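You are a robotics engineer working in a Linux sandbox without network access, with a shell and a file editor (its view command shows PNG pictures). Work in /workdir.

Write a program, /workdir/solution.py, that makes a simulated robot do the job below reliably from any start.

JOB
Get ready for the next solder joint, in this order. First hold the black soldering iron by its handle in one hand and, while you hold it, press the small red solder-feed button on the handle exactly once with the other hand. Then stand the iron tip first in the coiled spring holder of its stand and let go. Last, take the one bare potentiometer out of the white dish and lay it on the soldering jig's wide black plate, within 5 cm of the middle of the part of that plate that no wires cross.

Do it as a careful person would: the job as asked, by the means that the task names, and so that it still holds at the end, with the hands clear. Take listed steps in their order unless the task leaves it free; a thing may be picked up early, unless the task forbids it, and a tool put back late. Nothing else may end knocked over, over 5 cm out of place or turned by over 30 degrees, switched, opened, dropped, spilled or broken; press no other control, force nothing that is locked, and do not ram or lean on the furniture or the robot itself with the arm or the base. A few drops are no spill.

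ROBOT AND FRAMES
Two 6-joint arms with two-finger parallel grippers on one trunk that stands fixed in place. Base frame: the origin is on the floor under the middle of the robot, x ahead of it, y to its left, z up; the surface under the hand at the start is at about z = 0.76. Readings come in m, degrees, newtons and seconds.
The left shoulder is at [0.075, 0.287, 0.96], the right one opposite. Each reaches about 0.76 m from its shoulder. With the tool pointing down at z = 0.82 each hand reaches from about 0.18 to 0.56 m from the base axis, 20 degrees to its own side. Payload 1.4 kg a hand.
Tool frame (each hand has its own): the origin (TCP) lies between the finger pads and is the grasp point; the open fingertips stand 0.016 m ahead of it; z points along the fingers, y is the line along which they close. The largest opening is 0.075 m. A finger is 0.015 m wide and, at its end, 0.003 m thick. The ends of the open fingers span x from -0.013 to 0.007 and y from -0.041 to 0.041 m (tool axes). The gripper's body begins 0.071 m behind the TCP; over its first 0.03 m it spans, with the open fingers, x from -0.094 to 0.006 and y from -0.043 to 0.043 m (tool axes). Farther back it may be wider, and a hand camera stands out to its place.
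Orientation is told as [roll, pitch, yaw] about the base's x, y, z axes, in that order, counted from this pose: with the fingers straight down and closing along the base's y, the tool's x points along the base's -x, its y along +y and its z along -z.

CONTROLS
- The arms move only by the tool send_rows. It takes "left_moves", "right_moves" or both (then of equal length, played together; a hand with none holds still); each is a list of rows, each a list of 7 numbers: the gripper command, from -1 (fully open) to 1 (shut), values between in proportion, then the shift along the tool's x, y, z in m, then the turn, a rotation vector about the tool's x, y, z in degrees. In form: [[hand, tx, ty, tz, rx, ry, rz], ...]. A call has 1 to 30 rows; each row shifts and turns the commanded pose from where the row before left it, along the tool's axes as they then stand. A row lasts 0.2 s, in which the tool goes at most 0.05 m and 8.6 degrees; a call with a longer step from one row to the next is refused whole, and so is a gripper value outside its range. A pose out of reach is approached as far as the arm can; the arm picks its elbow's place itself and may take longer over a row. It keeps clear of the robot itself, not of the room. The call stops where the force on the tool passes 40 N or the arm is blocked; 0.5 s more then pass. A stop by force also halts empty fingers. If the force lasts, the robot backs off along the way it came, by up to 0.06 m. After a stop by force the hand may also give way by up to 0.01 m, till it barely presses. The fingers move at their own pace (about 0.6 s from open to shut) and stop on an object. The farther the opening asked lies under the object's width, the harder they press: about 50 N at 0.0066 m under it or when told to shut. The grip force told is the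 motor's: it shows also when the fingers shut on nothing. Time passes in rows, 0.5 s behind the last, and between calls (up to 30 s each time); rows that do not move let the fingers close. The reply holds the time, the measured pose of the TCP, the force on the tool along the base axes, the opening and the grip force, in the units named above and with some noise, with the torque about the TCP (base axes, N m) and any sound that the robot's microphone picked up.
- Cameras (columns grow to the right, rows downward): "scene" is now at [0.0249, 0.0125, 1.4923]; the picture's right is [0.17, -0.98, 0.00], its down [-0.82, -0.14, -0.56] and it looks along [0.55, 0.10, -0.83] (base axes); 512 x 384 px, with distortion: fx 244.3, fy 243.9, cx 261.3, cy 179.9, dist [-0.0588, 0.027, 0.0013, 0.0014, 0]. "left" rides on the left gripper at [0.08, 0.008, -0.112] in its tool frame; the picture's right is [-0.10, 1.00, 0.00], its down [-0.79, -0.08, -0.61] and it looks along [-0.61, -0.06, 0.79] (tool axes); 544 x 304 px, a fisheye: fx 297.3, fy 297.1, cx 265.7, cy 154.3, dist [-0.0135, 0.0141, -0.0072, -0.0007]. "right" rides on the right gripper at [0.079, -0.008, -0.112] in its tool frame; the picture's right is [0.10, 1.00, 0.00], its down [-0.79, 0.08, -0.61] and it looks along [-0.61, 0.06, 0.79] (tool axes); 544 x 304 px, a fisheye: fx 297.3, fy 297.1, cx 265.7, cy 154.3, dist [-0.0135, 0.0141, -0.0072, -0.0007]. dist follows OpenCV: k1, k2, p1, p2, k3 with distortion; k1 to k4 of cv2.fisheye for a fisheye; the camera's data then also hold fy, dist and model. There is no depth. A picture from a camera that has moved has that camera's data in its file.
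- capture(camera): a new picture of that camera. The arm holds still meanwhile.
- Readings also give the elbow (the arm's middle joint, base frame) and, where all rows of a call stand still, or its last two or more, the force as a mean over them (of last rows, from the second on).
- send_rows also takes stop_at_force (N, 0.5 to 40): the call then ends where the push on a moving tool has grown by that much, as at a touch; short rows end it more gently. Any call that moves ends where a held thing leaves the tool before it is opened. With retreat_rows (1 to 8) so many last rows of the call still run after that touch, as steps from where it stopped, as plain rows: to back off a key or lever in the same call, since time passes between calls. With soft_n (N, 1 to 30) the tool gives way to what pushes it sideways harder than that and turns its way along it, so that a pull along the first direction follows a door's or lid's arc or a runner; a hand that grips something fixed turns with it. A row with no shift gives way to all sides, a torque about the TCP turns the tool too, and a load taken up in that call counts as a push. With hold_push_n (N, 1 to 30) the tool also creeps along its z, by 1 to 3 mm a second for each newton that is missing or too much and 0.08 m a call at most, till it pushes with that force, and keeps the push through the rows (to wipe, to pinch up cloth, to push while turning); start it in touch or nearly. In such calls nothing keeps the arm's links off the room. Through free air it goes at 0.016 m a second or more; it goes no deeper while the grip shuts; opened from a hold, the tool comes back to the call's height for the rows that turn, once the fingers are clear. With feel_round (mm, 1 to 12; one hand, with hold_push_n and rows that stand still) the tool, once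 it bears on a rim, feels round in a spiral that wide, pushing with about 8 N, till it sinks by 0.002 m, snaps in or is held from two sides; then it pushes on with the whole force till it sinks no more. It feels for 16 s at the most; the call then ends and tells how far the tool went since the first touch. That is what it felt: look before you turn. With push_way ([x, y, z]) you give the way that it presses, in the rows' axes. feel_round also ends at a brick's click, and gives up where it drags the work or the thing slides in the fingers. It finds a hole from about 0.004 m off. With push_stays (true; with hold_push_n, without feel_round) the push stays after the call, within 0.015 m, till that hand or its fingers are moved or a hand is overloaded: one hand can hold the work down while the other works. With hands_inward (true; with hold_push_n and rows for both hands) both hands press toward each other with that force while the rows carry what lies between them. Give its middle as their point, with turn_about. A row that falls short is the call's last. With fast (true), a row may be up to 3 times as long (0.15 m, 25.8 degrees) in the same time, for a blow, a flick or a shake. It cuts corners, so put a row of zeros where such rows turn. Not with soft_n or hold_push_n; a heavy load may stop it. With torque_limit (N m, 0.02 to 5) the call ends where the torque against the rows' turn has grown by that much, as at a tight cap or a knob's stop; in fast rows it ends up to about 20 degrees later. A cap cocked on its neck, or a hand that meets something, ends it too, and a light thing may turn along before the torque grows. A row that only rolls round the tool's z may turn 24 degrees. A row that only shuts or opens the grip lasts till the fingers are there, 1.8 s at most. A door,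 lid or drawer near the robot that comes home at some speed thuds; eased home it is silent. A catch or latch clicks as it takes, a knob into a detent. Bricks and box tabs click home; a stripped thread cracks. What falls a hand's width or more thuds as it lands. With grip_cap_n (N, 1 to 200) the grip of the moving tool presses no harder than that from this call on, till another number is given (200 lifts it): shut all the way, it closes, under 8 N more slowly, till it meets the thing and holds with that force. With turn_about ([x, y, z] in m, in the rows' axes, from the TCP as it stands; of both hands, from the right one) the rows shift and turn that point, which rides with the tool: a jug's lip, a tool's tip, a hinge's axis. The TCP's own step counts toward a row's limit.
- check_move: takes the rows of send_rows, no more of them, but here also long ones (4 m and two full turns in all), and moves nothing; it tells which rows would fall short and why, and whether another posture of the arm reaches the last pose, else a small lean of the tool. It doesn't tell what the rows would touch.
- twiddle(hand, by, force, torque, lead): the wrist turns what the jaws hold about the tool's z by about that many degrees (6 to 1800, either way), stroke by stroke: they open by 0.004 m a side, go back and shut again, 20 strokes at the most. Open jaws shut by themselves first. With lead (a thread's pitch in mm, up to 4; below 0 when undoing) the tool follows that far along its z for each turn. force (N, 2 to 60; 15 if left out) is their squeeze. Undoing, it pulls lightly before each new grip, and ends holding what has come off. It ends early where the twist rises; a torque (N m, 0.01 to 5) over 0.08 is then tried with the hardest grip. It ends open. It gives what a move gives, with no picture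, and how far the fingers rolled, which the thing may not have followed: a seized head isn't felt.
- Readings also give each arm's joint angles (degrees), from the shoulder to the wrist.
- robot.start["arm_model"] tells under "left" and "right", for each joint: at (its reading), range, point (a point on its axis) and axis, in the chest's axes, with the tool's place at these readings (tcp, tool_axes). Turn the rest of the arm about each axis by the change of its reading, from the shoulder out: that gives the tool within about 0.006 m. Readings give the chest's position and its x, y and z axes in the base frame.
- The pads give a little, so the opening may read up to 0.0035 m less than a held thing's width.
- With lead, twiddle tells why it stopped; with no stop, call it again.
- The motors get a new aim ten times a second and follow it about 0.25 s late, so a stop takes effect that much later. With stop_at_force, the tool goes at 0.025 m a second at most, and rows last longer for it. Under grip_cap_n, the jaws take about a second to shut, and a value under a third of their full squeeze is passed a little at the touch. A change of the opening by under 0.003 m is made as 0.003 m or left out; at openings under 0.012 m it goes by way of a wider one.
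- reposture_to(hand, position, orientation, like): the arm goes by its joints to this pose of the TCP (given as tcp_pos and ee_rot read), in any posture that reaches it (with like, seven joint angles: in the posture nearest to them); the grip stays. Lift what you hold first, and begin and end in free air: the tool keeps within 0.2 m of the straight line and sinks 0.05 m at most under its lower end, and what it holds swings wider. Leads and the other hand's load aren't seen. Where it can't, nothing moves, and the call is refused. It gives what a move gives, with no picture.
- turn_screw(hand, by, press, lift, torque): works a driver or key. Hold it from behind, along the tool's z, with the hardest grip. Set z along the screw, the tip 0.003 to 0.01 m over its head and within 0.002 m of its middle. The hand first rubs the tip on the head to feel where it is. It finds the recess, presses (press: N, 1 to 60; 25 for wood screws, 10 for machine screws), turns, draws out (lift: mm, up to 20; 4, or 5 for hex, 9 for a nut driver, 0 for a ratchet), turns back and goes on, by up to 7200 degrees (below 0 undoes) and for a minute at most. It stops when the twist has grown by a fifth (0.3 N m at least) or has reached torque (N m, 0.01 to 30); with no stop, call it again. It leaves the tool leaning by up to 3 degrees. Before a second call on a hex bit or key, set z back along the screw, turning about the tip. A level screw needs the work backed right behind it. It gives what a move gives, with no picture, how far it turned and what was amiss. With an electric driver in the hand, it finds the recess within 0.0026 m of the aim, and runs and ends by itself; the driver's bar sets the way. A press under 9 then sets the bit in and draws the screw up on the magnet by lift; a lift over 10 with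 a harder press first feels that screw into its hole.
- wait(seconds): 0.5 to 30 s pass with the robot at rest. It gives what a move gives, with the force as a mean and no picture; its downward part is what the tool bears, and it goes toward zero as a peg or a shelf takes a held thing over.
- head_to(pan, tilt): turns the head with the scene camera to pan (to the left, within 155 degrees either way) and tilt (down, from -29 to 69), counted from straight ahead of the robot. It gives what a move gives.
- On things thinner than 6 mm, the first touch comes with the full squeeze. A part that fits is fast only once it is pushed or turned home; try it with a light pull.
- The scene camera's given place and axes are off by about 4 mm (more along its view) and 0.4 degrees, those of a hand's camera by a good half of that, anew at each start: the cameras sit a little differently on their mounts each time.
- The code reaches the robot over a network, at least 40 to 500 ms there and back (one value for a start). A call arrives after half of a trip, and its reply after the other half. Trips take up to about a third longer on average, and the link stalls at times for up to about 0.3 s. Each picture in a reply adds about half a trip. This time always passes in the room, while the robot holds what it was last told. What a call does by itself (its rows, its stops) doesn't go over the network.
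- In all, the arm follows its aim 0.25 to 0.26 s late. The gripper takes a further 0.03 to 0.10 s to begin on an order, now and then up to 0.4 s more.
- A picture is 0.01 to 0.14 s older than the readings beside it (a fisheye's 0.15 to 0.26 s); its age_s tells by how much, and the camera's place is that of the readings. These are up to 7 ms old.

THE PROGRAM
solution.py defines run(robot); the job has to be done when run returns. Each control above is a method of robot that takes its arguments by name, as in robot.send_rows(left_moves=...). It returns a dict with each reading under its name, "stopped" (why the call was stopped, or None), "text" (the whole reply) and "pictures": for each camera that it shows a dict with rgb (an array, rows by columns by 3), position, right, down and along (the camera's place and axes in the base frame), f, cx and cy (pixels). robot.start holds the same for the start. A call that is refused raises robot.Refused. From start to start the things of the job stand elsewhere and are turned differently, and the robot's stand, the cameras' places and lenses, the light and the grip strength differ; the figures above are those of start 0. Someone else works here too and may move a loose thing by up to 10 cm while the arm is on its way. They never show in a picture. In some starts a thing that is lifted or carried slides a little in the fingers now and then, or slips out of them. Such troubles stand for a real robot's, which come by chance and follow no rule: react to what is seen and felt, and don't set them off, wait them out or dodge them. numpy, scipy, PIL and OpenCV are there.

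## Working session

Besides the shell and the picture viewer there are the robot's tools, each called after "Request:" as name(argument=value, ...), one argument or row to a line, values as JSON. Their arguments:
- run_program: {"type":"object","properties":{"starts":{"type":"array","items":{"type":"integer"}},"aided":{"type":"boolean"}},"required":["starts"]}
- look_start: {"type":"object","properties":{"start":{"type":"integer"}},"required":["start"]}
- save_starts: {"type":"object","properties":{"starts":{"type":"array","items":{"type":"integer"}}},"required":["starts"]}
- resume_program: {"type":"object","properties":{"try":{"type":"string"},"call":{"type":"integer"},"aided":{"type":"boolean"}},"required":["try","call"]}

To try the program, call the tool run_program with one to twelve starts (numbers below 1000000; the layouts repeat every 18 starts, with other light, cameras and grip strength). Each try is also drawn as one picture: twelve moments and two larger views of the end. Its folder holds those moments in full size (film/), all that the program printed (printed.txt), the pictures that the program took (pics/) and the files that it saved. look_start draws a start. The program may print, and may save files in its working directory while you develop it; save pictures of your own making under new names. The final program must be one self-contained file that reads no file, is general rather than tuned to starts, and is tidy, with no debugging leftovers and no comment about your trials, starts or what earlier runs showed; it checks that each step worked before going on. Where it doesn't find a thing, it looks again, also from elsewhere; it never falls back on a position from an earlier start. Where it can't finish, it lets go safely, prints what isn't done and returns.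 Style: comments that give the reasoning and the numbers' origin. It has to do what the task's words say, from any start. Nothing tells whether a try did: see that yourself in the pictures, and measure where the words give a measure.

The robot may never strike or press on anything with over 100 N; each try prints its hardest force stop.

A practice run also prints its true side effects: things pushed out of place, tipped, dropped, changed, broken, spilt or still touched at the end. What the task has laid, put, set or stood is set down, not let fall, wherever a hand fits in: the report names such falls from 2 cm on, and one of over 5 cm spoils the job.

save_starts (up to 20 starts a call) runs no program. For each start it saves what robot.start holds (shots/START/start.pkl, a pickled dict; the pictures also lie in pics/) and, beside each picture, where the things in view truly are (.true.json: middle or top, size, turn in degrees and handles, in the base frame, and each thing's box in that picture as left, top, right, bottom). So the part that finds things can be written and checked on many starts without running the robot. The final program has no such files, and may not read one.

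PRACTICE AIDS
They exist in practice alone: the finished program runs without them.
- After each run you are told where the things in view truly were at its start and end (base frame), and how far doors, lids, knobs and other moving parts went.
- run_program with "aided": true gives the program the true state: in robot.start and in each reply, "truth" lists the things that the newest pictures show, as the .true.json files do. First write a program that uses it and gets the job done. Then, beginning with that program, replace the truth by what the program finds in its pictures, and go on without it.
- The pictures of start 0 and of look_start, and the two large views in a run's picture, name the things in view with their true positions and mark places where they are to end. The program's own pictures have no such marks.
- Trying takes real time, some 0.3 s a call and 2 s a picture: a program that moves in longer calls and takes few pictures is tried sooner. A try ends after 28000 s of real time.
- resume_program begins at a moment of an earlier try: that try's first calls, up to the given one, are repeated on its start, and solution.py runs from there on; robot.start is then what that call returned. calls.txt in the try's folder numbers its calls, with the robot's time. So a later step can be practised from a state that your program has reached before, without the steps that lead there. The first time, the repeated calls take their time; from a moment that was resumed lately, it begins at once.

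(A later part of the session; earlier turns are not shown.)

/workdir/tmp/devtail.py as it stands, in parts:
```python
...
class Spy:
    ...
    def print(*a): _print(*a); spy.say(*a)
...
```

```bash
cd /workdir; cat > tmp/an44.py <<'E'
import glob,re,collections,numpy as np
R=[]
for d in sorted(glob.glob('runs/044_*')):
    for l in open(d+'/dev.txt'):
        m=re.search(r' S (\d+) F (\S+) (\S+) (\S+) (\S+) dip (\S+) clicks (\d+) max (\S+)',l)
        if m: R.append([int(d.split('start')[1])]+[float(x) for x in m.groups()])
R=np.array(R)
for j,n in enumerate(['dip','roll','over','tip']):
    for v in (-1,0,1):
        s=R[R[:,2+j]==v]
        print(n,v,len(s),'none',(s[:,7]==0).sum(),'multi',(s[:,7]>1).sum(),'weak',((s[:,8]<1.55)&(s[:,7]==1)).sum())
print()
for a in (-1,0,1):
    for b in (-1,0,1):
        s=R[(R[:,2]==a)&(R[:,3]==b)]
        print('dip',a,'roll',b,len(s),'none',(s[:,7]==0).sum(),'multi',(s[:,7]>1).sum(),'weak',((s[:,8]<1.55)&(s[:,7]==1)).sum())
E
python3 tmp/an44.py; grep -n "def press" -A135 src/d_job.py
```

```text
dip -1 48 none 13 multi 1 weak 6
dip 0 60 none 4 multi 1 weak 4
dip 1 48 none 6 multi 13 weak 0
roll -1 48 none 2 multi 7 weak 0
roll 0 60 none 1 multi 2 weak 6
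roll 1 48 none 20 multi 6 weak 4
over -1 48 none 5 multi 8 weak 3
over 0 60 none 8 multi 3 weak 2
over 1 48 none 10 multi 4 weak 5
tip -1 48 none 13 multi 4 weak 3
tip 0 60 none 3 multi 5 weak 3
tip 1 48 none 7 multi 6 weak 4

dip -1 roll -1 11 none 0 multi 1 weak 0
dip -1 roll 0 18 none 1 multi 0 weak 3
dip -1 roll 1 19 none 12 multi 0 weak 3
dip 0 roll -1 17 none 0 multi 1 weak 0
dip 0 roll 0 31 none 0 multi 0 weak 3
dip 0 roll 1 12 none 4 multi 0 weak 1
dip 1 roll -1 20 none 2 multi 5 weak 0
dip 1 roll 0 11 none 0 multi 2 weak 0
dip 1 roll 1 17 none 4 multi 6 weak 0
227:    def press(self):
228-        """Hold the iron out and press its button once with the left hand."""
229-        rig, holder, presser = self.rig, self.hand, self.rig.left
230-        # The iron stays low and near the clear place where it lay, in case it slips. But it is held
231-        # where both arms are well folded, since a stretched one sways, and far enough out for the
232-        # left wrist to pass the trunk. These headings are easy for both wrists.
233-        tcp = np.clip(self.taken[0], [0.35, -0.25, 0.91], [0.48, -0.21, 0.91])
234-        ahead, side = 80, level(148)
235-        # A holder that gave way under the press would let the button out again. So its joints
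236-        # come from below; its wrist nods the tip down and up.
237-        rig.move(holder, tcp - 0.012 * UP, self.axes(ahead))
238-        rig.brace(holder, (tcp, self.axes(ahead)), 1)
239-        rig.follow({holder: [holder.bent((holder.tcp, holder.axes), [0, 0, 0, 0, nod, 0])
240-                             for nod in (3, 3, 1, -0.7)]})
241-        self.check_hold()
242-
243-        whole, in_hand = self._button_in_hand()
244-        button = holder.tcp + holder.axes @ in_hand
245-        log("in hand", in_hand, "button", button)
246-
247-        def dipping(degrees):
248-            """The shut fingers lie across the iron, one flank down, the camera toward the tip."""
249-            way = -side * np.cos(np.radians(degrees)) - UP * np.sin(np.radians(degrees))
250-            return tool_axes(way, np.cross(side, UP), 0)
251-
252-        def aim_again():
253-            """The left camera gives the line to the button; how far along it is kept as it was."""
254-            picture = rig.look(presser)
255-            mask = red_spot(picture, button, 70)
256-            if mask is None:
257-                raise Trouble("the left hand doesn't see the button")
258-            ray = picture.ray(pixels_of(mask).mean(0))
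259-            return picture.place + ray * (ray @ (button - picture.place)), ray
260-
261-        # A fingertip's edge would dig into the button and catch on it; the flat flank doesn't.
262-        # It slopes by 11 degrees, so it is nearly level when the fingers dip by 17.
263-        axes = dipping(17)
264-        presser.set_opening(0.0)
265-        rig.swing({presser: (button + 0.08 * side + 0.10 * UP - axes @ FINGERTIP, axes)})
266-        rig.move(presser, button + 0.045 * side + 0.05 * UP - axes @ FINGERTIP, axes)
267-        seen, ray = aim_again()
268-        log("left sees", seen, ray)
269-        # A hand that sees the button too high hangs lower than it reads, and so dips more: its
270-        # pitch joints lie some 0.25 behind.
271-        axes = dipping(17 - np.degrees(max((seen - button)[2], 0) / 0.25))
272-        # The right camera looks squarely at the button. The fingertip creeps along the left
273-        # camera's line till it hides part of the button from there: that gives the missing depth.
274-        button, was_short = seen - 0.012 * ray, False
275-        for _ in range(10):
276-            rig.place(presser, button + 0.028 * UP - axes @ FINGERTIP, axes)
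277-            self.check_hold()
278-            button, ray = aim_again()
279-            red = redness(cv2.GaussianBlur(rig.look(holder).rgb, (0, 0), 0.8)) > 0.2
280-            hidden = 1 - red[whole].mean()
281-            tip = presser.tcp + presser.axes @ FINGERTIP
282-            log("hover", (tip - button) * 1000, "share", hidden)
283-            if hidden < 0.12:
284-                button, was_short = button + 0.009 * ray, True
285-                continue
286-            # The slanting fingertip hides the button's 0.008 of width within 0.012 of travel.
287-            short = 0.012 * (0.5 - hidden)
288-            button = button + ray * ((tip - button) @ side - short) / (ray @ side)
289-            if hidden < 0.88 or was_short:
290-                break
291-        else:
292-            raise Trouble("the fingertip didn't come over the button")
293-
294-        self._stroke(button, axes)
295-        self._withdraw_left()
296-
297-    def _stroke(self, button, axes):
298-        """One press, made slowly and by the wrist's pitch joint alone, with the others braced.
299-
300-        The button clicks at 0.0012 of its travel, and again if it has been out by 0.0007. A hand
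301-        that comes fast bounces so far, and a joint that is pushed back jerks farther.
302-        """
303-        rig, presser = self.rig, self.rig.left
304-        heard = rig.clicks
305-        touch = button + 0.005 * UP - axes @ FLANK, axes    # the button is seen by its side
306-        rig.brace(presser, presser.tipped(touch, -0.016), -1)
307-        self.check_hold()
308-        drop = presser.tcp[2] - touch[0][2] - 0.005    # the touch may come so much early
309-        log("braced", (presser.tcp - presser.tipped(touch, -0.016)[0]) * 1000, presser.joints, self.hand.joints)
310-        rig.tip(presser, drop, 10)
311-        # The soft wrist has to be told 0.011 past the touch for the click and five steps more for
312-        # a full press, and the touch may come 0.01 late. All 30 steps press with under 10 N.
313-        further = 5
314-        for _ in range(30):
315-            further -= rig.clicks > heard
316-            rig.tip(presser, 0.0015, 3)
317-            drop += 0.0015
318-            if not further:
319-                break
320-        log("drop", drop)
321-        rig.tip(presser, -drop - 0.005, 5)
322-        log("clicks", rig.clicks - heard)
323-        if rig.clicks == heard:
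324-            raise Trouble("the button didn't click")
325-
326-    def _withdraw_left(self):
327-        left = self.rig.left
328-        if abs(left.joints - self.rig.PARKED).max() > 10:
329-            self.rig.move(left, left.tcp - 0.08 * left.axes[:, 2] + 0.05 * UP)
330-            self.rig.park(left)
331-
332-    def _wait_aside(self):
333-        """Hold the iron level over the place where it lay, out of the cameras' way to the coil."""
334-        rig, hand = self.rig, self.hand
335-        aside = flat(self.taken[0]) + UP * 0.87, self.taken[1]
336-        if (hand.axes @ self.AHEAD)[2] < -0.5:
337-            rig.rise(hand, MOUTH_Z + 0.21)    # the tip, 0.16 under the TCP, then clears the coil
338-            rig.swing({hand: (aside[0] + UP * 0.06, aside[1])})
339-        rig.move(hand, *aside)
340-
341-    def stand(self):
342-        """Stand the held iron tip first in the coil and let go."""
343-        rig, hand = self.rig, self.hand
344-        self._wait_aside()
345-        self.check_hold()
346-        room, self.room = self.room, self.room + 0.015    # a further attempt looks from elsewhere
347-        watch = CoilWatch(rig, room)
348-        self.tip = (self._button_in_hand()[1] - BUTTON_OVER_AXIS * self.ABOVE
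349-                    + TIP_AHEAD * self.AHEAD)
350-        self._insert(watch, *self._bring_over(watch))
351-        left = self._left()
352-        self.gripped = False
353-        # Opened wider, a finger would get under the cables' arch. The hand backs out and rises
354-        # on the trunk's side before it swings over them.
355-        rig.fingers(hand, 0.045)
356-        rig.move(hand, hand.tcp - 0.08 * hand.axes[:, 2], step=0.012)
357-        rig.move(hand, hand.tcp + [-0.05, 0, 0.06])
358-        rig.park(hand)
359-        if not watch.iron_stands(left):
360-            raise Trouble("the iron isn't seen standing in the coil")
361-
362-    def _left(self):
```

```bash
cd /workdir; cat runs/043_start204/printed.txt | tail -20
```

```text
Not done: one press of the feed button. Of 3 clicks heard, 3 came under the left hand.
```

```bash
cd /workdir; wc -l final.py; cat src/d_job.py | sed -n 1,226p
```

```text
1428 final.py


# --------------------------------------------------------------------------------- job

HEAD_POSES = [(0, 55), (-20, 60), (20, 60), (0, 45)]    # pan and tilt; the first shows all


def survey(rig, find, what):
    """Find something in the head's picture, from other angles too."""
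    for pan, tilt in HEAD_POSES:
        rig.head_to(pan, tilt)
        found = find(rig.look())
        if found is not None:
            return found
    raise Trouble(f"the head doesn't see {what}")


def iron_on_bench(picture):
    for button, degrees in find_irons(bench_view(picture, IRON_Z + BUTTON_OVER_AXIS, 0.002)):
        if button[1] < 0.2:    # within the right arm's reach
            return button, degrees
    return None


def mouth_on_bench(picture):
    return find_mouth(bench_view(picture, MOUTH_Z, 0.002))


class CoilWatch:
    """The head's and the left hand's camera, both at rest, watch the iron come into the coil."""

    def __init__(self, rig, room):
        """The left fingers keep `room` (m) from the head's line of sight to the coil."""
        self.rig, self.mouth = rig, survey(rig, mouth_on_bench, "the coil")
        aside = unit(np.cross(UP, self.mouth - rig.head))

        def post(degrees, distance):
            """The camera looks down at the mouth by 28 degrees. With the fingers 41 degrees off
            upright, 0.15 above the mouth show between them."""
            axes = tool_axes(-level(degrees), UP, 90 + 41)
            sight = level(degrees) * np.cos(np.radians(28)) - UP * np.sin(np.radians(28))
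            return self.mouth - distance * sight - axes @ HAND_CAMERA, axes

        def strain(pose):
            ends = pose[0] + (FINGERTIP + np.outer([-1, 1], [0, 0.041, 0])) @ pose[1].T
            return rig.left.strain(pose) if min((ends - self.mouth) @ aside) > room else np.inf

        # The wider the angle between the two lines of sight, the better they fix a place.
        pose = easiest([((70 - angle) / 15 + (distance - 0.25) * 15,
                         post(heading(self.mouth) - angle, distance))
                        for angle in (40, 45, 50, 60, 70)
                        for distance in (0.25, 0.275, 0.3, 0.35, 0.4)], strain)
        log("post", pose[0], rig.left.solve(pose))
        rig.left.set_opening(FULL_OPENING)
        rig.swing({rig.left: pose})
        self.empty = [rig.look(rig.left), rig.look()]
        for picture, slack in zip(self.empty, (12.0, 1.0)):
            # Both cameras see the mouth: that takes out the error of each one's direction.
            picture.anchor(self._mouth_in(picture, slack), self.mouth)

    def _mouth_in(self, picture, slack):
        """A point on the line of sight to the mouth, within `slack` degrees of the expected one."""
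        expected, least = unit(self.mouth - picture.place), np.cos(np.radians(slack))
        # To a camera that points some degrees off, the mouth has its true size on another level.
        for rise in (0.0, 0.025, -0.025):
            seen = find_mouth(TopView(picture, self.mouth, 0.09, MOUTH_Z + rise, 0.001))
            if seen is not None and unit(seen - picture.place) @ expected > least:
                return seen
        raise Trouble("the coil is no longer where it was")

    def _again(self, empty):
        """A new picture from the same place, with the corrected axes of the empty one."""
        new, picture = self.rig.look(self.rig.left if empty.fisheye else None), copy.copy(empty)
        picture.rgb = new.rgb
        if empty.fisheye:
            picture.centre = empty.centre + np.median(flow(empty, new), 0)
        return picture

    def held_iron(self, height, left):
        """Where the iron's axis passes the mouth, its lean, and its tip's height over the mouth."""
        sights = []
        for empty, reach in zip(self.empty, (0.04, 0.03)):
            picture = self._again(empty)
            if empty.fisheye and height > 0:
                self._mouth_in(picture, 2.0)
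            sights.append(sight_iron(empty, picture, self.mouth, height, reach, left, 0.13))
            height = sights[0][3]
        across, offsets, leans, _, matches = (np.array(v) for v in zip(*sights))
        offset, lean = (np.r_[np.linalg.solve(across[:, :2], v), 0] for v in (offsets, leans))
        # An iron beyond the mouth looks higher than it is; its middle is what was matched.
        sight = self.mouth - self.empty[0].place
        beyond = (offset + lean * (height + 0.06)) @ flat(sight) / (flat(sight) @ flat(sight))
        height += beyond * sight[2]
        log("measure", (offset * 1000).round(1), np.degrees(lean).round(1), height, "match", matches.round(2))
        self.rig.debug("measure")
        # An iron matches by 0.7 and more, stray changes by under 0.4.
        if matches.min() < 0.5:
            raise Trouble("the iron isn't seen over the coil")
        return offset, lean, height

    def iron_stands(self, left):
        """Whether a camera sees the handle rise from the coil. One is enough, since the other
        may have it before something black."""
        for empty in self.empty[::-1]:
            _, offset, _, _, match = sight_iron(empty, self._again(empty), self.mouth,
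                                                -COIL_DEPTH, 0.02, left, 0.19)
            log("stands", offset, match)
            if match > 0.5 and abs(offset) < 0.03:
                return True
        return False


class IronJob:
    """Pick the iron up, press its button and stand it in the coil."""

    NAME = "pressing the iron's button and standing it in its coil"
    # The iron is held behind its button, so that the other hand gets at that, and with the
    # camera on the tip's side: only so can the wrist stand it up. The fingers stand 80 degrees
    # off the tip. With less, the cables catch behind the fingers' wide roots; with more, the
    # camera hangs as low as the tape roll beside the stand.
    BEHIND, ANGLE = 0.045, 80
    AHEAD, ABOVE = tool_axes(level(0), UP, ANGLE)[[0, 2]]    # the iron's directions in tool axes

    def __init__(self, rig):
        self.rig, self.hand = rig, rig.right
        self.taken = None    # the hand's pose where it took the iron
        self.tip = None      # the held iron's tip, in tool axes
        self.jammed = self.gripped = False
        self.presses = 0
        self.room = 0.025    # for the watch on the coil: its radius and the left hand's error

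    def axes(self, degrees):
        """The hand's axes for a level iron with this heading."""
        return tool_axes(level(degrees), UP, self.ANGLE)

    def holding(self):
        return self.gripped and 0.015 < self.hand.gap < 0.032    # handle and hose: 0.025

    def check_hold(self):
        if not self.holding():
            raise Trouble("the iron is not in the hand")

    def attempt(self):
        if not self.holding():
            self.pick()
        if not self.presses:
            heard = self.rig.clicks
            try:
                self.press()
            finally:    # a click counts even where trouble follows it
                self.presses = self.rig.clicks - heard
        self.stand()

    def _seen_below(self, button, degrees, slack):
        """Find the iron again with the hand's camera, near where it should be."""
        view = TopView(self.rig.look(self.hand), button, slack + 0.03, IRON_Z + BUTTON_OVER_AXIS,
                       0.001)
        for place, found in find_irons(view, degrees + np.arange(-60.0, 60.0, 1.0)):
            if np.linalg.norm(place - button) < slack:
                return place, found
        raise Trouble("the iron is no longer where it was")

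    def _button_in_hand(self):
        """The button as the hand's camera sees it: its pixels, and its place in tool axes."""
        hand = self.hand
        picture, above = self.rig.look(hand), hand.axes @ self.ABOVE
        # With the fingertips on the bench the button's top lies 0.007 over the TCP.
        expected = hand.tcp + hand.axes @ (self.BEHIND * self.AHEAD + 0.007 * self.ABOVE)
        mask = red_spot(picture, expected, 90)
        if mask is None:
            self.gripped = False    # fingers that don't shut may only have caught the hose
            raise Trouble("the right hand doesn't see the button")
        ray = picture.ray(pixels_of(mask).mean(0))
        button = picture.place + ray * ((expected - picture.place) @ above) / (ray @ above)
        return mask, (button - hand.tcp) @ hand.axes

    def pick(self):
        """Take the lying iron by its handle and lift it."""
        rig, hand = self.rig, self.hand
        rig.park(rig.left, hand)
        button, degrees = survey(rig, iron_on_bench, "the iron")
        log("head iron", button, degrees)

        def over(height, ahead=0.0):
            """The pose over the grasp; the jaws turn the iron a little if the wrist can't."""
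            # Handle and feed hose together have their middle 0.003 left of the button.
            tcp = (flat(button) + (ahead - self.BEHIND) * level(degrees)
                   + 0.003 * level(degrees + 90) + UP * (BENCH_Z + 0.017 + height))
            return easiest([(abs(turn) / 2, (tcp, self.axes(degrees + turn)))
                            for turn in range(-20, 21, 4)], hand.strain)

        hand.set_opening(0.055)
        rig.swing({hand: over(0.11, 0.08)})
        button, degrees = self._seen_below(button, degrees, 0.13)
        log("look iron", button, degrees)
        for _ in range(4):
            aim = button
            rig.move(hand, *over(0.045))
            button, degrees = self._seen_below(button, degrees, 0.06)
            log("hover iron", button, degrees)
            if np.linalg.norm(button - aim) < 0.015:
                break
        rig.place(hand, *over(0.035))
        # A finger that is beyond the bench's edge can hang under its top, and then jams on it
        # in shutting. So the fingers shut gently at first, and higher up after a jam.
        if self.jammed:
            rig.lower(hand, self.taken[0][2] + 0.005)
        else:
            rig.touch_down(hand, over(0.0)[0][2])
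        _, button = self._button_in_hand()
        log("before grip", button @ self.AHEAD, button[1])
        if abs(button @ self.AHEAD - self.BEHIND) > 0.012 or abs(button[1] - 0.003) > 0.013:
            raise Trouble("the handle is not between the fingers")
        self.taken = hand.tcp, hand.axes
        rig.fingers(hand, 0.0, grip_cap_n=20)
        log("gap", hand.gap, hand.tcp[2] - self.taken[0][2], rig.reading["right_wrist_force"])
        self.jammed = hand.gap > 0.029
        if self.jammed:
            raise Trouble("the fingers jammed before they met the handle")
        rig.fingers(hand, 0.0, grip_cap_n=200)
        log("gap", hand.gap)
        self.gripped = True
        self.check_hold()
        rig.rise(hand, 0.86)
        self.check_hold()
```

```bash
cd /workdir; cat src/d_job.py | sed -n '362,800p'
```

```text
    def _left(self):
        """The held iron's left, where its feed hose runs."""
        return -self.hand.axes[:, 1]

    def _bring_over(self, watch):
        """Bring the iron upright over the coil.

        Returns how far it still is astray, its lean, and its tip's height over the mouth.
        """
        rig, hand, tip = self.rig, self.hand, self.tip

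        def tip_over(height, axes):
            return watch.mouth + UP * height - axes @ tip, axes

        def upright(degrees):
            return tool_axes(-UP, -level(degrees), self.ANGLE)

        # Fingers that point 55 degrees off the head's line of sight leave it a view of the iron.
        axes = easiest([(abs(off - 55) / 20, upright(heading(watch.mouth - rig.head) + off))
                        for off in range(35, 90, 10)],
                       lambda axes: hand.strain(tip_over(-COIL_DEPTH, axes), tip_over(0.04, axes)))
        log("upright", hand.solve(tip_over(0.04, axes)), hand.solve(tip_over(-COIL_DEPTH, axes)))
        # Turn it upright on the way, high enough for the tip to pass over everything. The cables
        # trail back to the right; with the fingers pointing ahead they fall beside the hand.
        goal = tip_over(0.06, axes)[0]
        rig.rise(hand, 0.93)
        rig.swing({hand: (flat(hand.tcp + goal) / 2 + UP * goal[2], upright(-5))})
        self.check_hold()
        rig.move(hand, goal, axes)
        height = 0.04
        rig.move(hand, *tip_over(height, axes), 0.008)

        # The mouth leaves the tip 0.009 of room, so a wrist that keeps overshooting may settle
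        # for less than the best.
        outward = unit(flat(watch.mouth - hand.points[0]))
        for slack in (0.004, 0.004, 0.005, 0.006, 0.007, 0.007):
            self.check_hold()
            offset, lean, height = watch.held_iron(height, self._left())
            # The feed tube stands out to the left, so the barrel belongs right of the middle.
            # And as the hand sets off downward, its lagging wrist swings the tip out by 0.004.
            astray = offset + 0.003 * flat(self._left()) + 0.004 * outward
            if np.linalg.norm(astray) < slack and np.linalg.norm(lean) < 0.1:
                return astray, lean, height
            # Bring the tip over the mouth, and right the iron about it if need be: small turns
            # of the wrist come out twice as large as they are told.
            axes = hand.axes
            goal = hand.tcp + axes @ tip - astray - lean * height + UP * (0.025 - height)
            if np.linalg.norm(lean) > 0.06:
                axes = cv2.Rodrigues(np.cross(lean, UP) * 0.5)[0] @ axes
            rig.place(hand, goal - axes @ tip, axes)
            height = 0.025
        raise Trouble("the iron's tip didn't come over the coil's mouth")

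    def _insert(self, watch, astray, lean, height):
        """Lower the iron along its own axis till it rests in the coil."""
        rig, hand = self.rig, self.hand

        def tip_z():
            return (hand.tcp + hand.axes @ self.tip)[2]

        def sink(z, aside):
            rig.glide(hand, hand.tcp + aside - UP * max(tip_z() - z, 0.006), step=0.004,
                      stop_at_force=15)
            self.check_hold()
            log("sunk", (tip_z() - z) * 1000)

        # The first move takes up the joints' friction, so that the second ends where it should:
        # only so deep that both cameras still see the barrel.
        mouth_z = tip_z() - height
        rig.move(hand, hand.tcp - astray - (UP + lean) * (height - 0.005), step=0.004)
        rig.lower(hand, hand.tcp[2] - tip_z() + mouth_z + 0.005)
        sink(mouth_z - 0.026, -lean * 0.031)
        offset, _, height = watch.held_iron(tip_z() - mouth_z, self._left())
        mouth_z = (mouth_z + tip_z() - height) / 2    # by both measured heights
        # The feed tube ends 0.01 over the tip, and can land on the rim.
        if np.linalg.norm(offset) > MOUTH_RADIUS + 0.002 or tip_z() > mouth_z - 0.013:
            raise Trouble("the iron's tip didn't go into the coil")
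        # The hose's nut reaches 0.016 to the left, and passes the rim only with the barrel well
        # right of the middle. If it does rest on the rim, 0.01 short, it slides in once the iron
        # is free, whereas a push would tip the light stand. So the last part goes by feel.
        floor = mouth_z - COIL_DEPTH
        sink(floor + 0.026, -offset - 0.009 * flat(self._left()))
        if tip_z() > floor + 0.037:
            raise Trouble("the iron's tip caught in the coil")
        rig.touch_down(hand, hand.tcp[2] - tip_z() + floor + 0.007)
        log("short", tip_z() - floor, rig.reading["right_wrist_force"])
        self.check_hold()

    def back_off(self):
        """After trouble: both hands clear, ready for another attempt."""
        rig, hand = self.rig, self.hand
        self._withdraw_left()
        if self.holding():
            return
        self.gripped = False
        if hand.grip > 0.9 and hand.gap > 0.003 and hand.tcp[2] > self.taken[0][2] + 0.05:
            # What is still caught is let go low, yet with the fingers clear of a lying button.
            self._wait_aside()
            rig.move(hand, self.taken[0] + 0.04 * UP, step=0.008)
        rig.fingers(hand, FULL_OPENING)
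        rig.park(hand)

    def give_up(self):
        """Lay the iron back where it lay."""
        if self.holding():
            self._wait_aside()
            self.rig.touch_down(self.hand, self.taken[0][2])
            self.rig.fingers(self.hand, 0.055)
        self.rig.park(self.hand)


class PotJob:
    """Take the potentiometer out of the dish and lay it on the plate."""

    NAME = "laying the potentiometer on the jig's plate"
    # Its speck includes the shaft. With the speck here, in tool axes, the pads cover the can.
    SPECK = np.array([-0.004, 0.0, 0.013])
    CARRY = 0.035    # over the dish's floor, whose rim is 0.018 high

    def __init__(self, rig):
        self.rig, self.hand = rig, rig.left
        rig.head_to(*HEAD_POSES[0])
        self.untouched = rig.look()    # tells later which specks are new
        self.last = None               # where the potentiometer last was
        self.taken = None              # the hand's pose where it first took the potentiometer
        self.over_ground = None        # the TCP's height over the held one's underside

    def axes(self, place, heights):
        """Fingers down and across the shaft, leaning away from the shoulder as far as need be."""
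        def leaning(degrees):
            return (turned(np.cross(place - self.hand.points[0], UP), degrees)
                    @ tool_axes(level(90), UP, 90))
        return easiest([(degrees / 8, leaning(degrees)) for degrees in range(0, 41, 5)],
                       lambda axes: self.hand.strain(*[(place + UP * h, axes) for h in heights]))

    def holding(self):
        return self.hand.grip > 0.9 and 0.004 < self.hand.gap < 0.028    # the can is 0.014 wide

    def check_hold(self):
        if not self.holding():
            raise Trouble("the potentiometer is not in the hand")

    def attempt(self):
        if not self.holding():
            self.pick()
        self.lay()

    def _new_specks(self, picture, near, half, z, apart):
        """The specks that the head sees round a place, `apart` from those there at first."""
        then = find_pots(self.untouched, near, half + 0.02, z)
        return [place for place, score in find_pots(picture, near, half, z)
                if not any(np.linalg.norm(place - old) < apart and was > score / 2
                           for old, was in then)]

    def _likely_places(self, picture):
        """The specks in the dish, then new ones near where the potentiometer last was; or None."""
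        places, near = [], self.last
        # Only the left arm's side is searched; sheets of paper elsewhere look much like a dish.
        dish = find_dish(TopView(picture, (0.47, 0.3), (0.33, 0.28), DISH_Z + 0.008, 0.003))
        if dish is not None:
            middle, degrees = dish
            near = middle if near is None else near
            places = [place for place, _ in find_pots(picture, middle, 0.08)
                      if abs((place - middle) @ level(degrees)) < 0.067
                      and abs((place - middle) @ level(degrees + 90)) < 0.042][:2]
        if near is not None:
            places += self._new_specks(picture, near, 0.15, POT_Z, 0.012)[:3]
        return places or None

    @staticmethod
    def _seen_below(picture, pot, slack):
        """The potentiometer in the hand's picture, near where it should be; or None."""
        found = find_pots(picture, pot, slack, pot[2])
        log("specks", [(p.round(4).tolist(), round(float(q), 2)) for p, q in found])
        return min((place for place, score in found if score > 0.3),
                   key=lambda place: np.linalg.norm(place - pot), default=None)

    def _find(self):
        """Bring the hand over the potentiometer. Returns its place and the ground's height."""
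        rig, hand = self.rig, self.hand
        rig.park(hand, rig.right)
        hand.set_opening(0.06)
        for guess in survey(rig, self._likely_places, "the potentiometer"):
            log("head pot", guess)
            try:
                axes = self.axes(guess, (0.0, 0.09))
            except Trouble:
                continue
            rig.swing({hand: (guess + UP * 0.09, axes)})
            picture = rig.look(hand)
            ground = PLATE_Z if plate_below(picture, guess) else DISH_Z    # after a slip, either
            pot = self._seen_below(picture, guess + UP * (ground - DISH_Z), 0.04)
            if pot is not None:
                return pot, ground
        raise Trouble("the left hand doesn't see the potentiometer")

    def pick(self):
        """Take the potentiometer by its can."""
        rig, hand = self.rig, self.hand
        self.last, ground = self._find()
        axes = self.axes(self.last, (0.0, 0.04))

        def tcp_height(gap):
            """With the lower fingertip on the ground."""
            return ground + max(-(axes @ (FINGERTIP + [0, y, 0]))[2]
                                for y in (-gap / 2 - 0.003, gap / 2 + 0.003))

        def astray():
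            return flat(self.last - hand.tcp - hand.axes @ self.SPECK)

        # Down in stages, with a look after each. Never up: the wrist would swing 0.01 aside.
        hand.set_opening(0.04)
        stages = (0.045, 0.008, 0.01), (0.028, 0.004, 0.005), (0.014, 0.003, 0.003)
        for clear, step, slack in stages:
            for _ in range(5):
                height = min(tcp_height(0.04) + clear, hand.tcp[2])
                rig.move(hand, flat(self.last - axes @ self.SPECK) + UP * height, axes, step)
                pot = self._seen_below(rig.look(hand), self.last, 0.025)
                if pot is None:
                    raise Trouble("the potentiometer is no longer where it was")
                self.last = pot
                log("stage", clear, round((hand.tcp[2] - tcp_height(0.04)) * 1000, 1), astray() * 1000)
                if np.linalg.norm(astray()) < slack:
                    break
        if np.linalg.norm(astray()) > 0.006:
            raise Trouble("the fingers didn't come round the potentiometer")
        # A finger that rests on the light dish drags it along, so most of the closing comes first.
        # It is gentle, since a hard pinch on the round can would flick it away.
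        rig.fingers(hand, 0.026, grip_cap_n=7)
        rig.touch_down(hand, tcp_height(0.026))
        for force in (7, 25):
            rig.fingers(hand, 0.0, grip_cap_n=force)
            log("gap", hand.gap)
            self.check_hold()
        self.taken, self.over_ground = self.taken or (hand.tcp, hand.axes), hand.tcp[2] - ground

    def _wait_aside(self):
        """Hold the potentiometer over the place where it first lay, clear of the plate's view."""
        rig, hand = self.rig, self.hand
        rig.rise(hand, DISH_Z + self.over_ground + self.CARRY)
        if np.linalg.norm(flat(hand.tcp - self.taken[0])) > 0.05:
            rig.move(hand, flat(self.taken[0]) + UP * hand.tcp[2], self.taken[1], 0.015)
        self.check_hold()

    def _set_down(self, height):
        """Let go with the TCP just over this height, at which the fingertips would touch.

        Fingertips that bear on the light jig, or open on it, jolt its loose parts out. So they
        stop 0.006 short: the height is true to 0.005.
        """
        rig, hand = self.rig, self.hand
        rig.lower(hand, height + 0.006)
        self.check_hold()
        self.last = hand.tcp
        # Wide enough for the fingers to pass it when the wrist swings aside on the way up.
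        rig.fingers(hand, 0.045)
        rig.park(hand)

    def lay(self):
        """Lay the held potentiometer on the plate, and see that it lies there."""
        rig, hand = self.rig, self.hand
        self._wait_aside()
        goal = survey(rig, find_plate, "the jig's plate")
        axes = self.axes(goal, (0.015, 0.05))
        height = DISH_Z + self.over_ground + self.CARRY
        rig.move(hand, flat(goal - axes @ self.SPECK) + UP * height, axes, 0.015)
        self.check_hold()
        log("over plate", goal, hand.tcp, hand.gap)
        if not plate_below(rig.look(hand), hand.tcp + hand.axes @ self.SPECK):
            raise Trouble("the jig's plate is no longer where it was")
        self._set_down(PLATE_Z + self.over_ground)

        def laid(picture):
            """Within 0.04 of the middle, which leaves 0.01 for errors. A screw's head shines there
            too, and the two make one speck if they are close."""
            middle = find_plate(picture)
            if middle is None:
                return None
            log("laid", middle, self._new_specks(picture, middle, 0.04, PLATE_Z + 0.008, 0.005))
            return self._new_specks(picture, middle, 0.04, PLATE_Z + 0.008, 0.005) or None

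        survey(rig, laid, "the potentiometer in the middle of the plate")

    def back_off(self):
        """After trouble: an empty hand goes out of the head's view, ready for another attempt."""
        rig, hand = self.rig, self.hand
        if self.holding():
            return
        if hand.grip > 0.9:
            self.last = hand.tcp
        rig.fingers(hand, 0.04)
        rig.park(hand)

    def give_up(self):
        """Put the potentiometer back where it lay."""
        if self.holding():
            self._wait_aside()
            self._set_down(self.taken[0][2])


def carry_out(job, refused):
    """Attempt a job a few times; None when it is done, else what went wrong last."""
    for _ in range(7):
        try:
            return job.attempt()
        except (Trouble, refused) as trouble:
            reason = trouble
        print(f"While {job.NAME}: {reason}.")
        with contextlib.suppress(Trouble, refused):
            job.back_off()
    with contextlib.suppress(Trouble, refused):
        job.give_up()
    return reason


def run(robot):
    rig = Rig(robot)
    with contextlib.suppress(Trouble, robot.Refused):    # each job parks again and reports it
        rig.park(rig.left, rig.right)
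    iron, pot = IronJob(rig), PotJob(rig)
    for job in (iron, pot):
        reason = carry_out(job, robot.Refused)
        if reason is not None:
            print(f"Not done: {job.NAME}, since {reason}.")
    if (iron.presses, rig.clicks) != (1, 1):
        print(f"Not done: one press of the feed button. Of {rig.clicks} clicks heard, "
              f"{iron.presses} came under the left hand.")
```

```bash
cd /workdir; cat src/c_motion.py
```

```text
# ------------------------------------------------------------------------------ motion

class Arm:
    """One arm: its latest readings and its kinematics. A pose is (TCP, tool axes)."""

    JOINTS = [0, 1, 3, 4, 5, 6]    # the third of the seven readings is a dummy

    def __init__(self, rig, side):
        self.rig, self.side = rig, side
        self.grip = -1.0
        model = rig.reading["arm_model"][side]
        chest = np.array(rig.reading["chest position"])
        self.zero, self.limits, points, directions = (
            np.array(model[key], float)[self.JOINTS] for key in ("at", "range", "point", "axis"))
        self.points, self.directions = points + chest, unit(directions)
        self.rest = (np.array(model["tcp"]) + chest,
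                     Rotation.from_matrix(np.array(model["tool_axes"]).T).as_matrix())

    def _read(self, name):
        return np.array(self.rig.reading[f"{self.side}_{name}"], float)

    @property
    def tcp(self):
        return self._read("tcp_pos")

    @property
    def axes(self):
        turn = Rotation.from_euler("xyz", self._read("ee_rot"), degrees=True)
        return turn.as_matrix() @ np.diag([-1.0, 1.0, -1.0])

    @property
    def gap(self):
        return float(self._read("finger_gap"))

    @property
    def joints(self):
        return self._read("joint angles")[self.JOINTS]

    def set_opening(self, gap):
        """The opening that the following rows ask for; 0 shuts the fingers."""
        self.grip = 1 - 2 * gap / FULL_OPENING

    def _chain(self, joints):
        """The TCP, the tool axes and each joint's point and axis at these joint angles."""
        turn, shift, points, directions = np.eye(3), np.zeros(3), [], []
        for point, direction, angle in zip(self.points, self.directions, joints - self.zero):
            points.append(turn @ point + shift)
            directions.append(turn @ direction)
            own = turned(direction, angle)
            turn, shift = turn @ own, shift + turn @ (point - own @ point)
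        tcp, axes = self.rest
        return turn @ tcp + shift, turn @ axes, np.array(points), np.array(directions)

    def pose_at(self, joints):
        return self._chain(joints)[:2]

    def lifts(self):
        """How far a degree of each joint lifts the TCP."""
        tcp, _, points, directions = self._chain(self.joints)
        return np.radians(np.cross(directions, tcp - points)[:, 2])

    def bent(self, pose, turns):
        """What becomes of a pose near the present one when the joints turn by so many degrees."""
        (here, now), (there, then) = self.pose_at(self.joints), self.pose_at(self.joints + turns)
        return pose[0] + pose[1] @ now.T @ (there - here), pose[1] @ now.T @ then

    def tipped(self, pose, drop):
        """The pose after the wrist's pitch joint alone has lowered the TCP by `drop`."""
        return self.bent(pose, [0, 0, 0, -drop / self.lifts()[3], 0, 0])

    def solve(self, pose):
        """Elbow-up joint angles for a pose (damped least squares), or None."""
        joints = np.array([10.0, 30.0, 90.0, 30.0, 90.0, 0.0])
        for _ in range(40):
            tcp, axes, points, directions = self._chain(joints)
            # A radian of turn weighs as 0.2 m, the hand's length.
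            error = np.r_[pose[0] - tcp, 0.2 * cv2.Rodrigues(pose[1] @ axes.T)[0].ravel()]
            if np.linalg.norm(error) < 3e-4:
                return joints
            slope = np.r_[np.cross(directions, tcp - points).T, 0.2 * directions.T]
            step = np.linalg.solve(slope.T @ slope + 1e-4 * np.eye(6), slope.T @ error)
            step *= min(1.0, 0.4 / abs(step).max())
            joints = np.clip(joints + np.degrees(step), *(self.limits + [2, -2]).T)
        return None

    def strain(self, *poses):
        """0 for poses that are held at ease, more near a joint's end, infinite out of reach.

        With the elbow bent by under 60 degrees the arm hunts about its aim by up to 0.01 m.
        """
        worst = 0.0
        for pose in poses:
            joints = self.solve(pose)
            if joints is None:
                return np.inf
            spare = abs(joints[:, None] - self.limits).min()
            worst = max(worst, max(65 - joints[2], 0) / 10 + max(12 - spare, 0) / 5)
        return worst


def easiest(options, strain):
    """The option with the least sum of its own cost and its strain; options are (cost, option)."""
    best, least = None, np.inf
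    for cost, option in sorted(options, key=lambda pair: pair[0]):
        if cost >= least:
            break
        total = cost + strain(option)
        if total < least:
            best, least = option, total
    if best is None:
        raise Trouble("that place is out of reach")
    return best


class Rig:
    """The robot: moves, pictures and what it hears."""

    # Swung out to the sides and high, the arms leave the head a free view of the bench.
    PARKED = np.array([-45.0, 0.0, 100.0, 75.0, 90.0, 0.0])

    def __init__(self, robot):
        self.robot, self.reading = robot, robot.start
        self.left, self.right = Arm(self, "left"), Arm(self, "right")
        self.head = np.array(robot.start["pictures"]["scene"]["position"])
        self.clicks = 0

    def _note(self, reply):
        self.reading = reply
        self.clicks += sum(line.count("click") for line in reply["text"].splitlines()
                           if "heard" in line)
        return reply["stopped"]

    def wait(self, seconds=0.5):
        self._note(self.robot.wait(seconds=seconds))

    def head_to(self, pan, tilt):
        if abs(np.array(self.reading["head pan, tilt"]) - [pan, tilt]).max() > 1:
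            self._note(self.robot.head_to(pan=pan, tilt=tilt))

    def follow(self, paths, **options):
        """Play a list of poses for each arm, a row a pose. Returns why it stopped, or None.

        Rows are steps from the commanded pose. Counting them from the measured pose makes up
        for the arm's standing off its command.
        """
        moves = {}
        for arm, path in paths.items():
            path = [(arm.tcp, arm.axes), *path]
            moves[f"{arm.side}_moves"] = [
                [float(v) for v in (arm.grip, *a[1].T @ (b[0] - a[0]), *turn_between(a[1], b[1]))]
                for a, b in zip(path, path[1:])]
        for first in range(0, len(path) - 1, 30):
            part = {name: rows[first:first + 30] for name, rows in moves.items()}
            stopped = self._note(self.robot.send_rows(**part, **options))
            if stopped:
                return stopped
        return None

    def tip(self, arm, drop, rows):
        """Lower the hand by its wrist's pitch joint alone, or raise it if `drop` is below 0."""
        pose = arm.tcp, arm.axes
        return self.follow({arm: [arm.tipped(pose, drop * (k + 1) / rows) for k in range(rows)]})

    def _travel(self, ways, step, **options):
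        """Follow each arm's way, a function from 0..1 to poses, in rows of at most `step`."""
        rows = 1
        for way in ways.values():
            marks = [way(s) for s in np.linspace(0, 1, 21)]
            for a, b in zip(marks, marks[1:]):
                # 7 degrees a row stay under the limit of 8.6.
                need = max(np.linalg.norm(b[0] - a[0]) / step,
                           np.linalg.norm(turn_between(a[1], b[1])) / 7)
                rows = max(rows, int(np.ceil(20 * need)))
        return self.follow({arm: [way((k + 1) / rows) for k in range(rows)]
                            for arm, way in ways.items()}, **options)

    def glide(self, arm, tcp, axes=None, step=0.025, **options):
        """Go straight to a pose. Returns why it stopped, or None."""
        here, now = arm.tcp, arm.axes
        turn = turn_between(now, now if axes is None else axes)

        def way(s):
            part = Rotation.from_rotvec(s * turn, degrees=True).as_matrix()
            return here + s * (tcp - here), now @ part

        return self._travel({arm: way}, step, **options)

    def move(self, arm, tcp, axes=None, step=0.025):
        """Glide through what should be free air."""
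        stopped = self.glide(arm, tcp, axes, step)
        if stopped:
            raise Trouble(f"the {arm.side} hand was stopped: {stopped}")

    def place(self, arm, tcp, axes=None):
        """Move, and once more if friction has left the hand over 2 mm off.

        The soft wrist overshoots quick steps by 0.005 and more, so these are slow.
        """
        axes = arm.axes if axes is None else axes
        self.move(arm, tcp, axes, 0.008)
        if np.linalg.norm(arm.tcp - tcp) > 0.002:
            self.move(arm, tcp, axes, 0.004)

    def brace(self, arm, pose, way):
        """Come to a pose with both shoulder and elbow lifting the hand (way 1) or lowering it (-1).

        A joint's friction holds some newtons against the way that it last came, and none the
        other way. The run-up of 1.2 degrees is three times the jerks in which these joints move.
        """
        self.place(arm, *arm.bent(pose, -way * np.sign(arm.lifts()) * [0, 1.2, 1.2, 0, 0, 0]))
        self.move(arm, *pose, 0.004)
        self.place(arm, *pose)

    def swing(self, goals):
        """Take arms far, joint by joint, never dipping below the lower end of the way."""
        def way_of(arm, goal):
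            start, end = arm.joints, goal if isinstance(goal, np.ndarray) else arm.solve(goal)
            if end is None:
                raise Trouble(f"the {arm.side} hand can't reach that place")
            lowest = min(arm.tcp[2], arm.pose_at(end)[0][2])

            def way(s):
                tcp, axes = arm.pose_at(start + s * (end - start))
                return np.maximum(tcp, [-9, -9, lowest]), axes
            return way

        stopped = self._travel({arm: way_of(arm, goal) for arm, goal in goals.items()}, 0.035)
        if stopped:
            raise Trouble(f"the arms were stopped: {stopped}")

    def rise(self, arm, z):
        """Straight up to this height. Friction eats up to 0.02 of a move that turns back."""
        for _ in range(2):
            if arm.tcp[2] < z - 0.005:
                self.move(arm, flat(arm.tcp) + UP * z)

    def lower(self, arm, z):
        """Slowly down to this height, again where friction has eaten part of the move."""
        for _ in range(3):
            if arm.tcp[2] > z + 0.002:
                self.move(arm, flat(arm.tcp) + UP * z, step=0.004)
                log("lowered", (arm.tcp[2] - z) * 1000)

    def park(self, *arms):
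        away = [arm for arm in arms if abs(arm.joints - self.PARKED).max() > 10]
        for arm in away:
            self.rise(arm, 0.89)    # the fingertips then clear the coil and the tape roll
        if away:
            self.swing({arm: self.PARKED for arm in away})

    def touch_down(self, arm, expected):
        """Lower the hand till it rests lightly on something, with the TCP near this height.

        Joint friction drowns a light touch in the force reading, but not in the height: two
        steps of 0.0022 lower a free hand by 0.002 and more, a resting one by under 0.001.
        The arm is so soft that these steps press with about 2 N.
        """
        highest = expected + 0.012    # the hand truly hangs up to 0.01 under its reading
        if arm.tcp[2] > highest + 0.008:
            self.move(arm, flat(arm.tcp) + UP * (highest + 0.005), step=0.003)
        heights = [arm.tcp[2]]
        while heights[-1] > expected - 0.009:
            self.move(arm, arm.tcp - 0.0022 * UP)
            heights.append(arm.tcp[2])
            # Until the hand is under way, the steps may only be taking up the joints' friction.
            steps = 2 if heights[-1] < min(highest, heights[0] - 0.003) else 8
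            if len(heights) > steps and heights[-1 - steps] - heights[-1] < 0.0014:
                break
        log("creep", np.round((np.array(heights) - expected) * 1000, 1))
        if heights[-1] > highest:
            raise Trouble(f"the {arm.side} hand met something on its way down")

    def fingers(self, arm, gap, **options):
        """Open or shut on the spot; a single still row lasts till the fingers are there."""
        arm.set_opening(gap)
        self.follow({arm: [(arm.tcp, arm.axes)]}, **options)

    def look(self, arm=None):
        """A picture of the head or of a hand."""
        if arm is None:
            return Picture(self.robot.capture(camera="scene")["pictures"]["scene"])
        # A hand's picture is older than its pose and is far off it while the arm still creeps.
        # So it is only trusted when the one before shows the same.
        before = None
        for _ in range(8):
            picture = Picture(self.robot.capture(camera=arm.side)["pictures"][arm.side])
            picture.hide_hand(arm.tcp, arm.axes, arm.gap)
            if before is not None and np.median(np.hypot(*flow(before, picture).T)) < 2.0:
                break
            before = picture
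            self.wait()
        return picture
```

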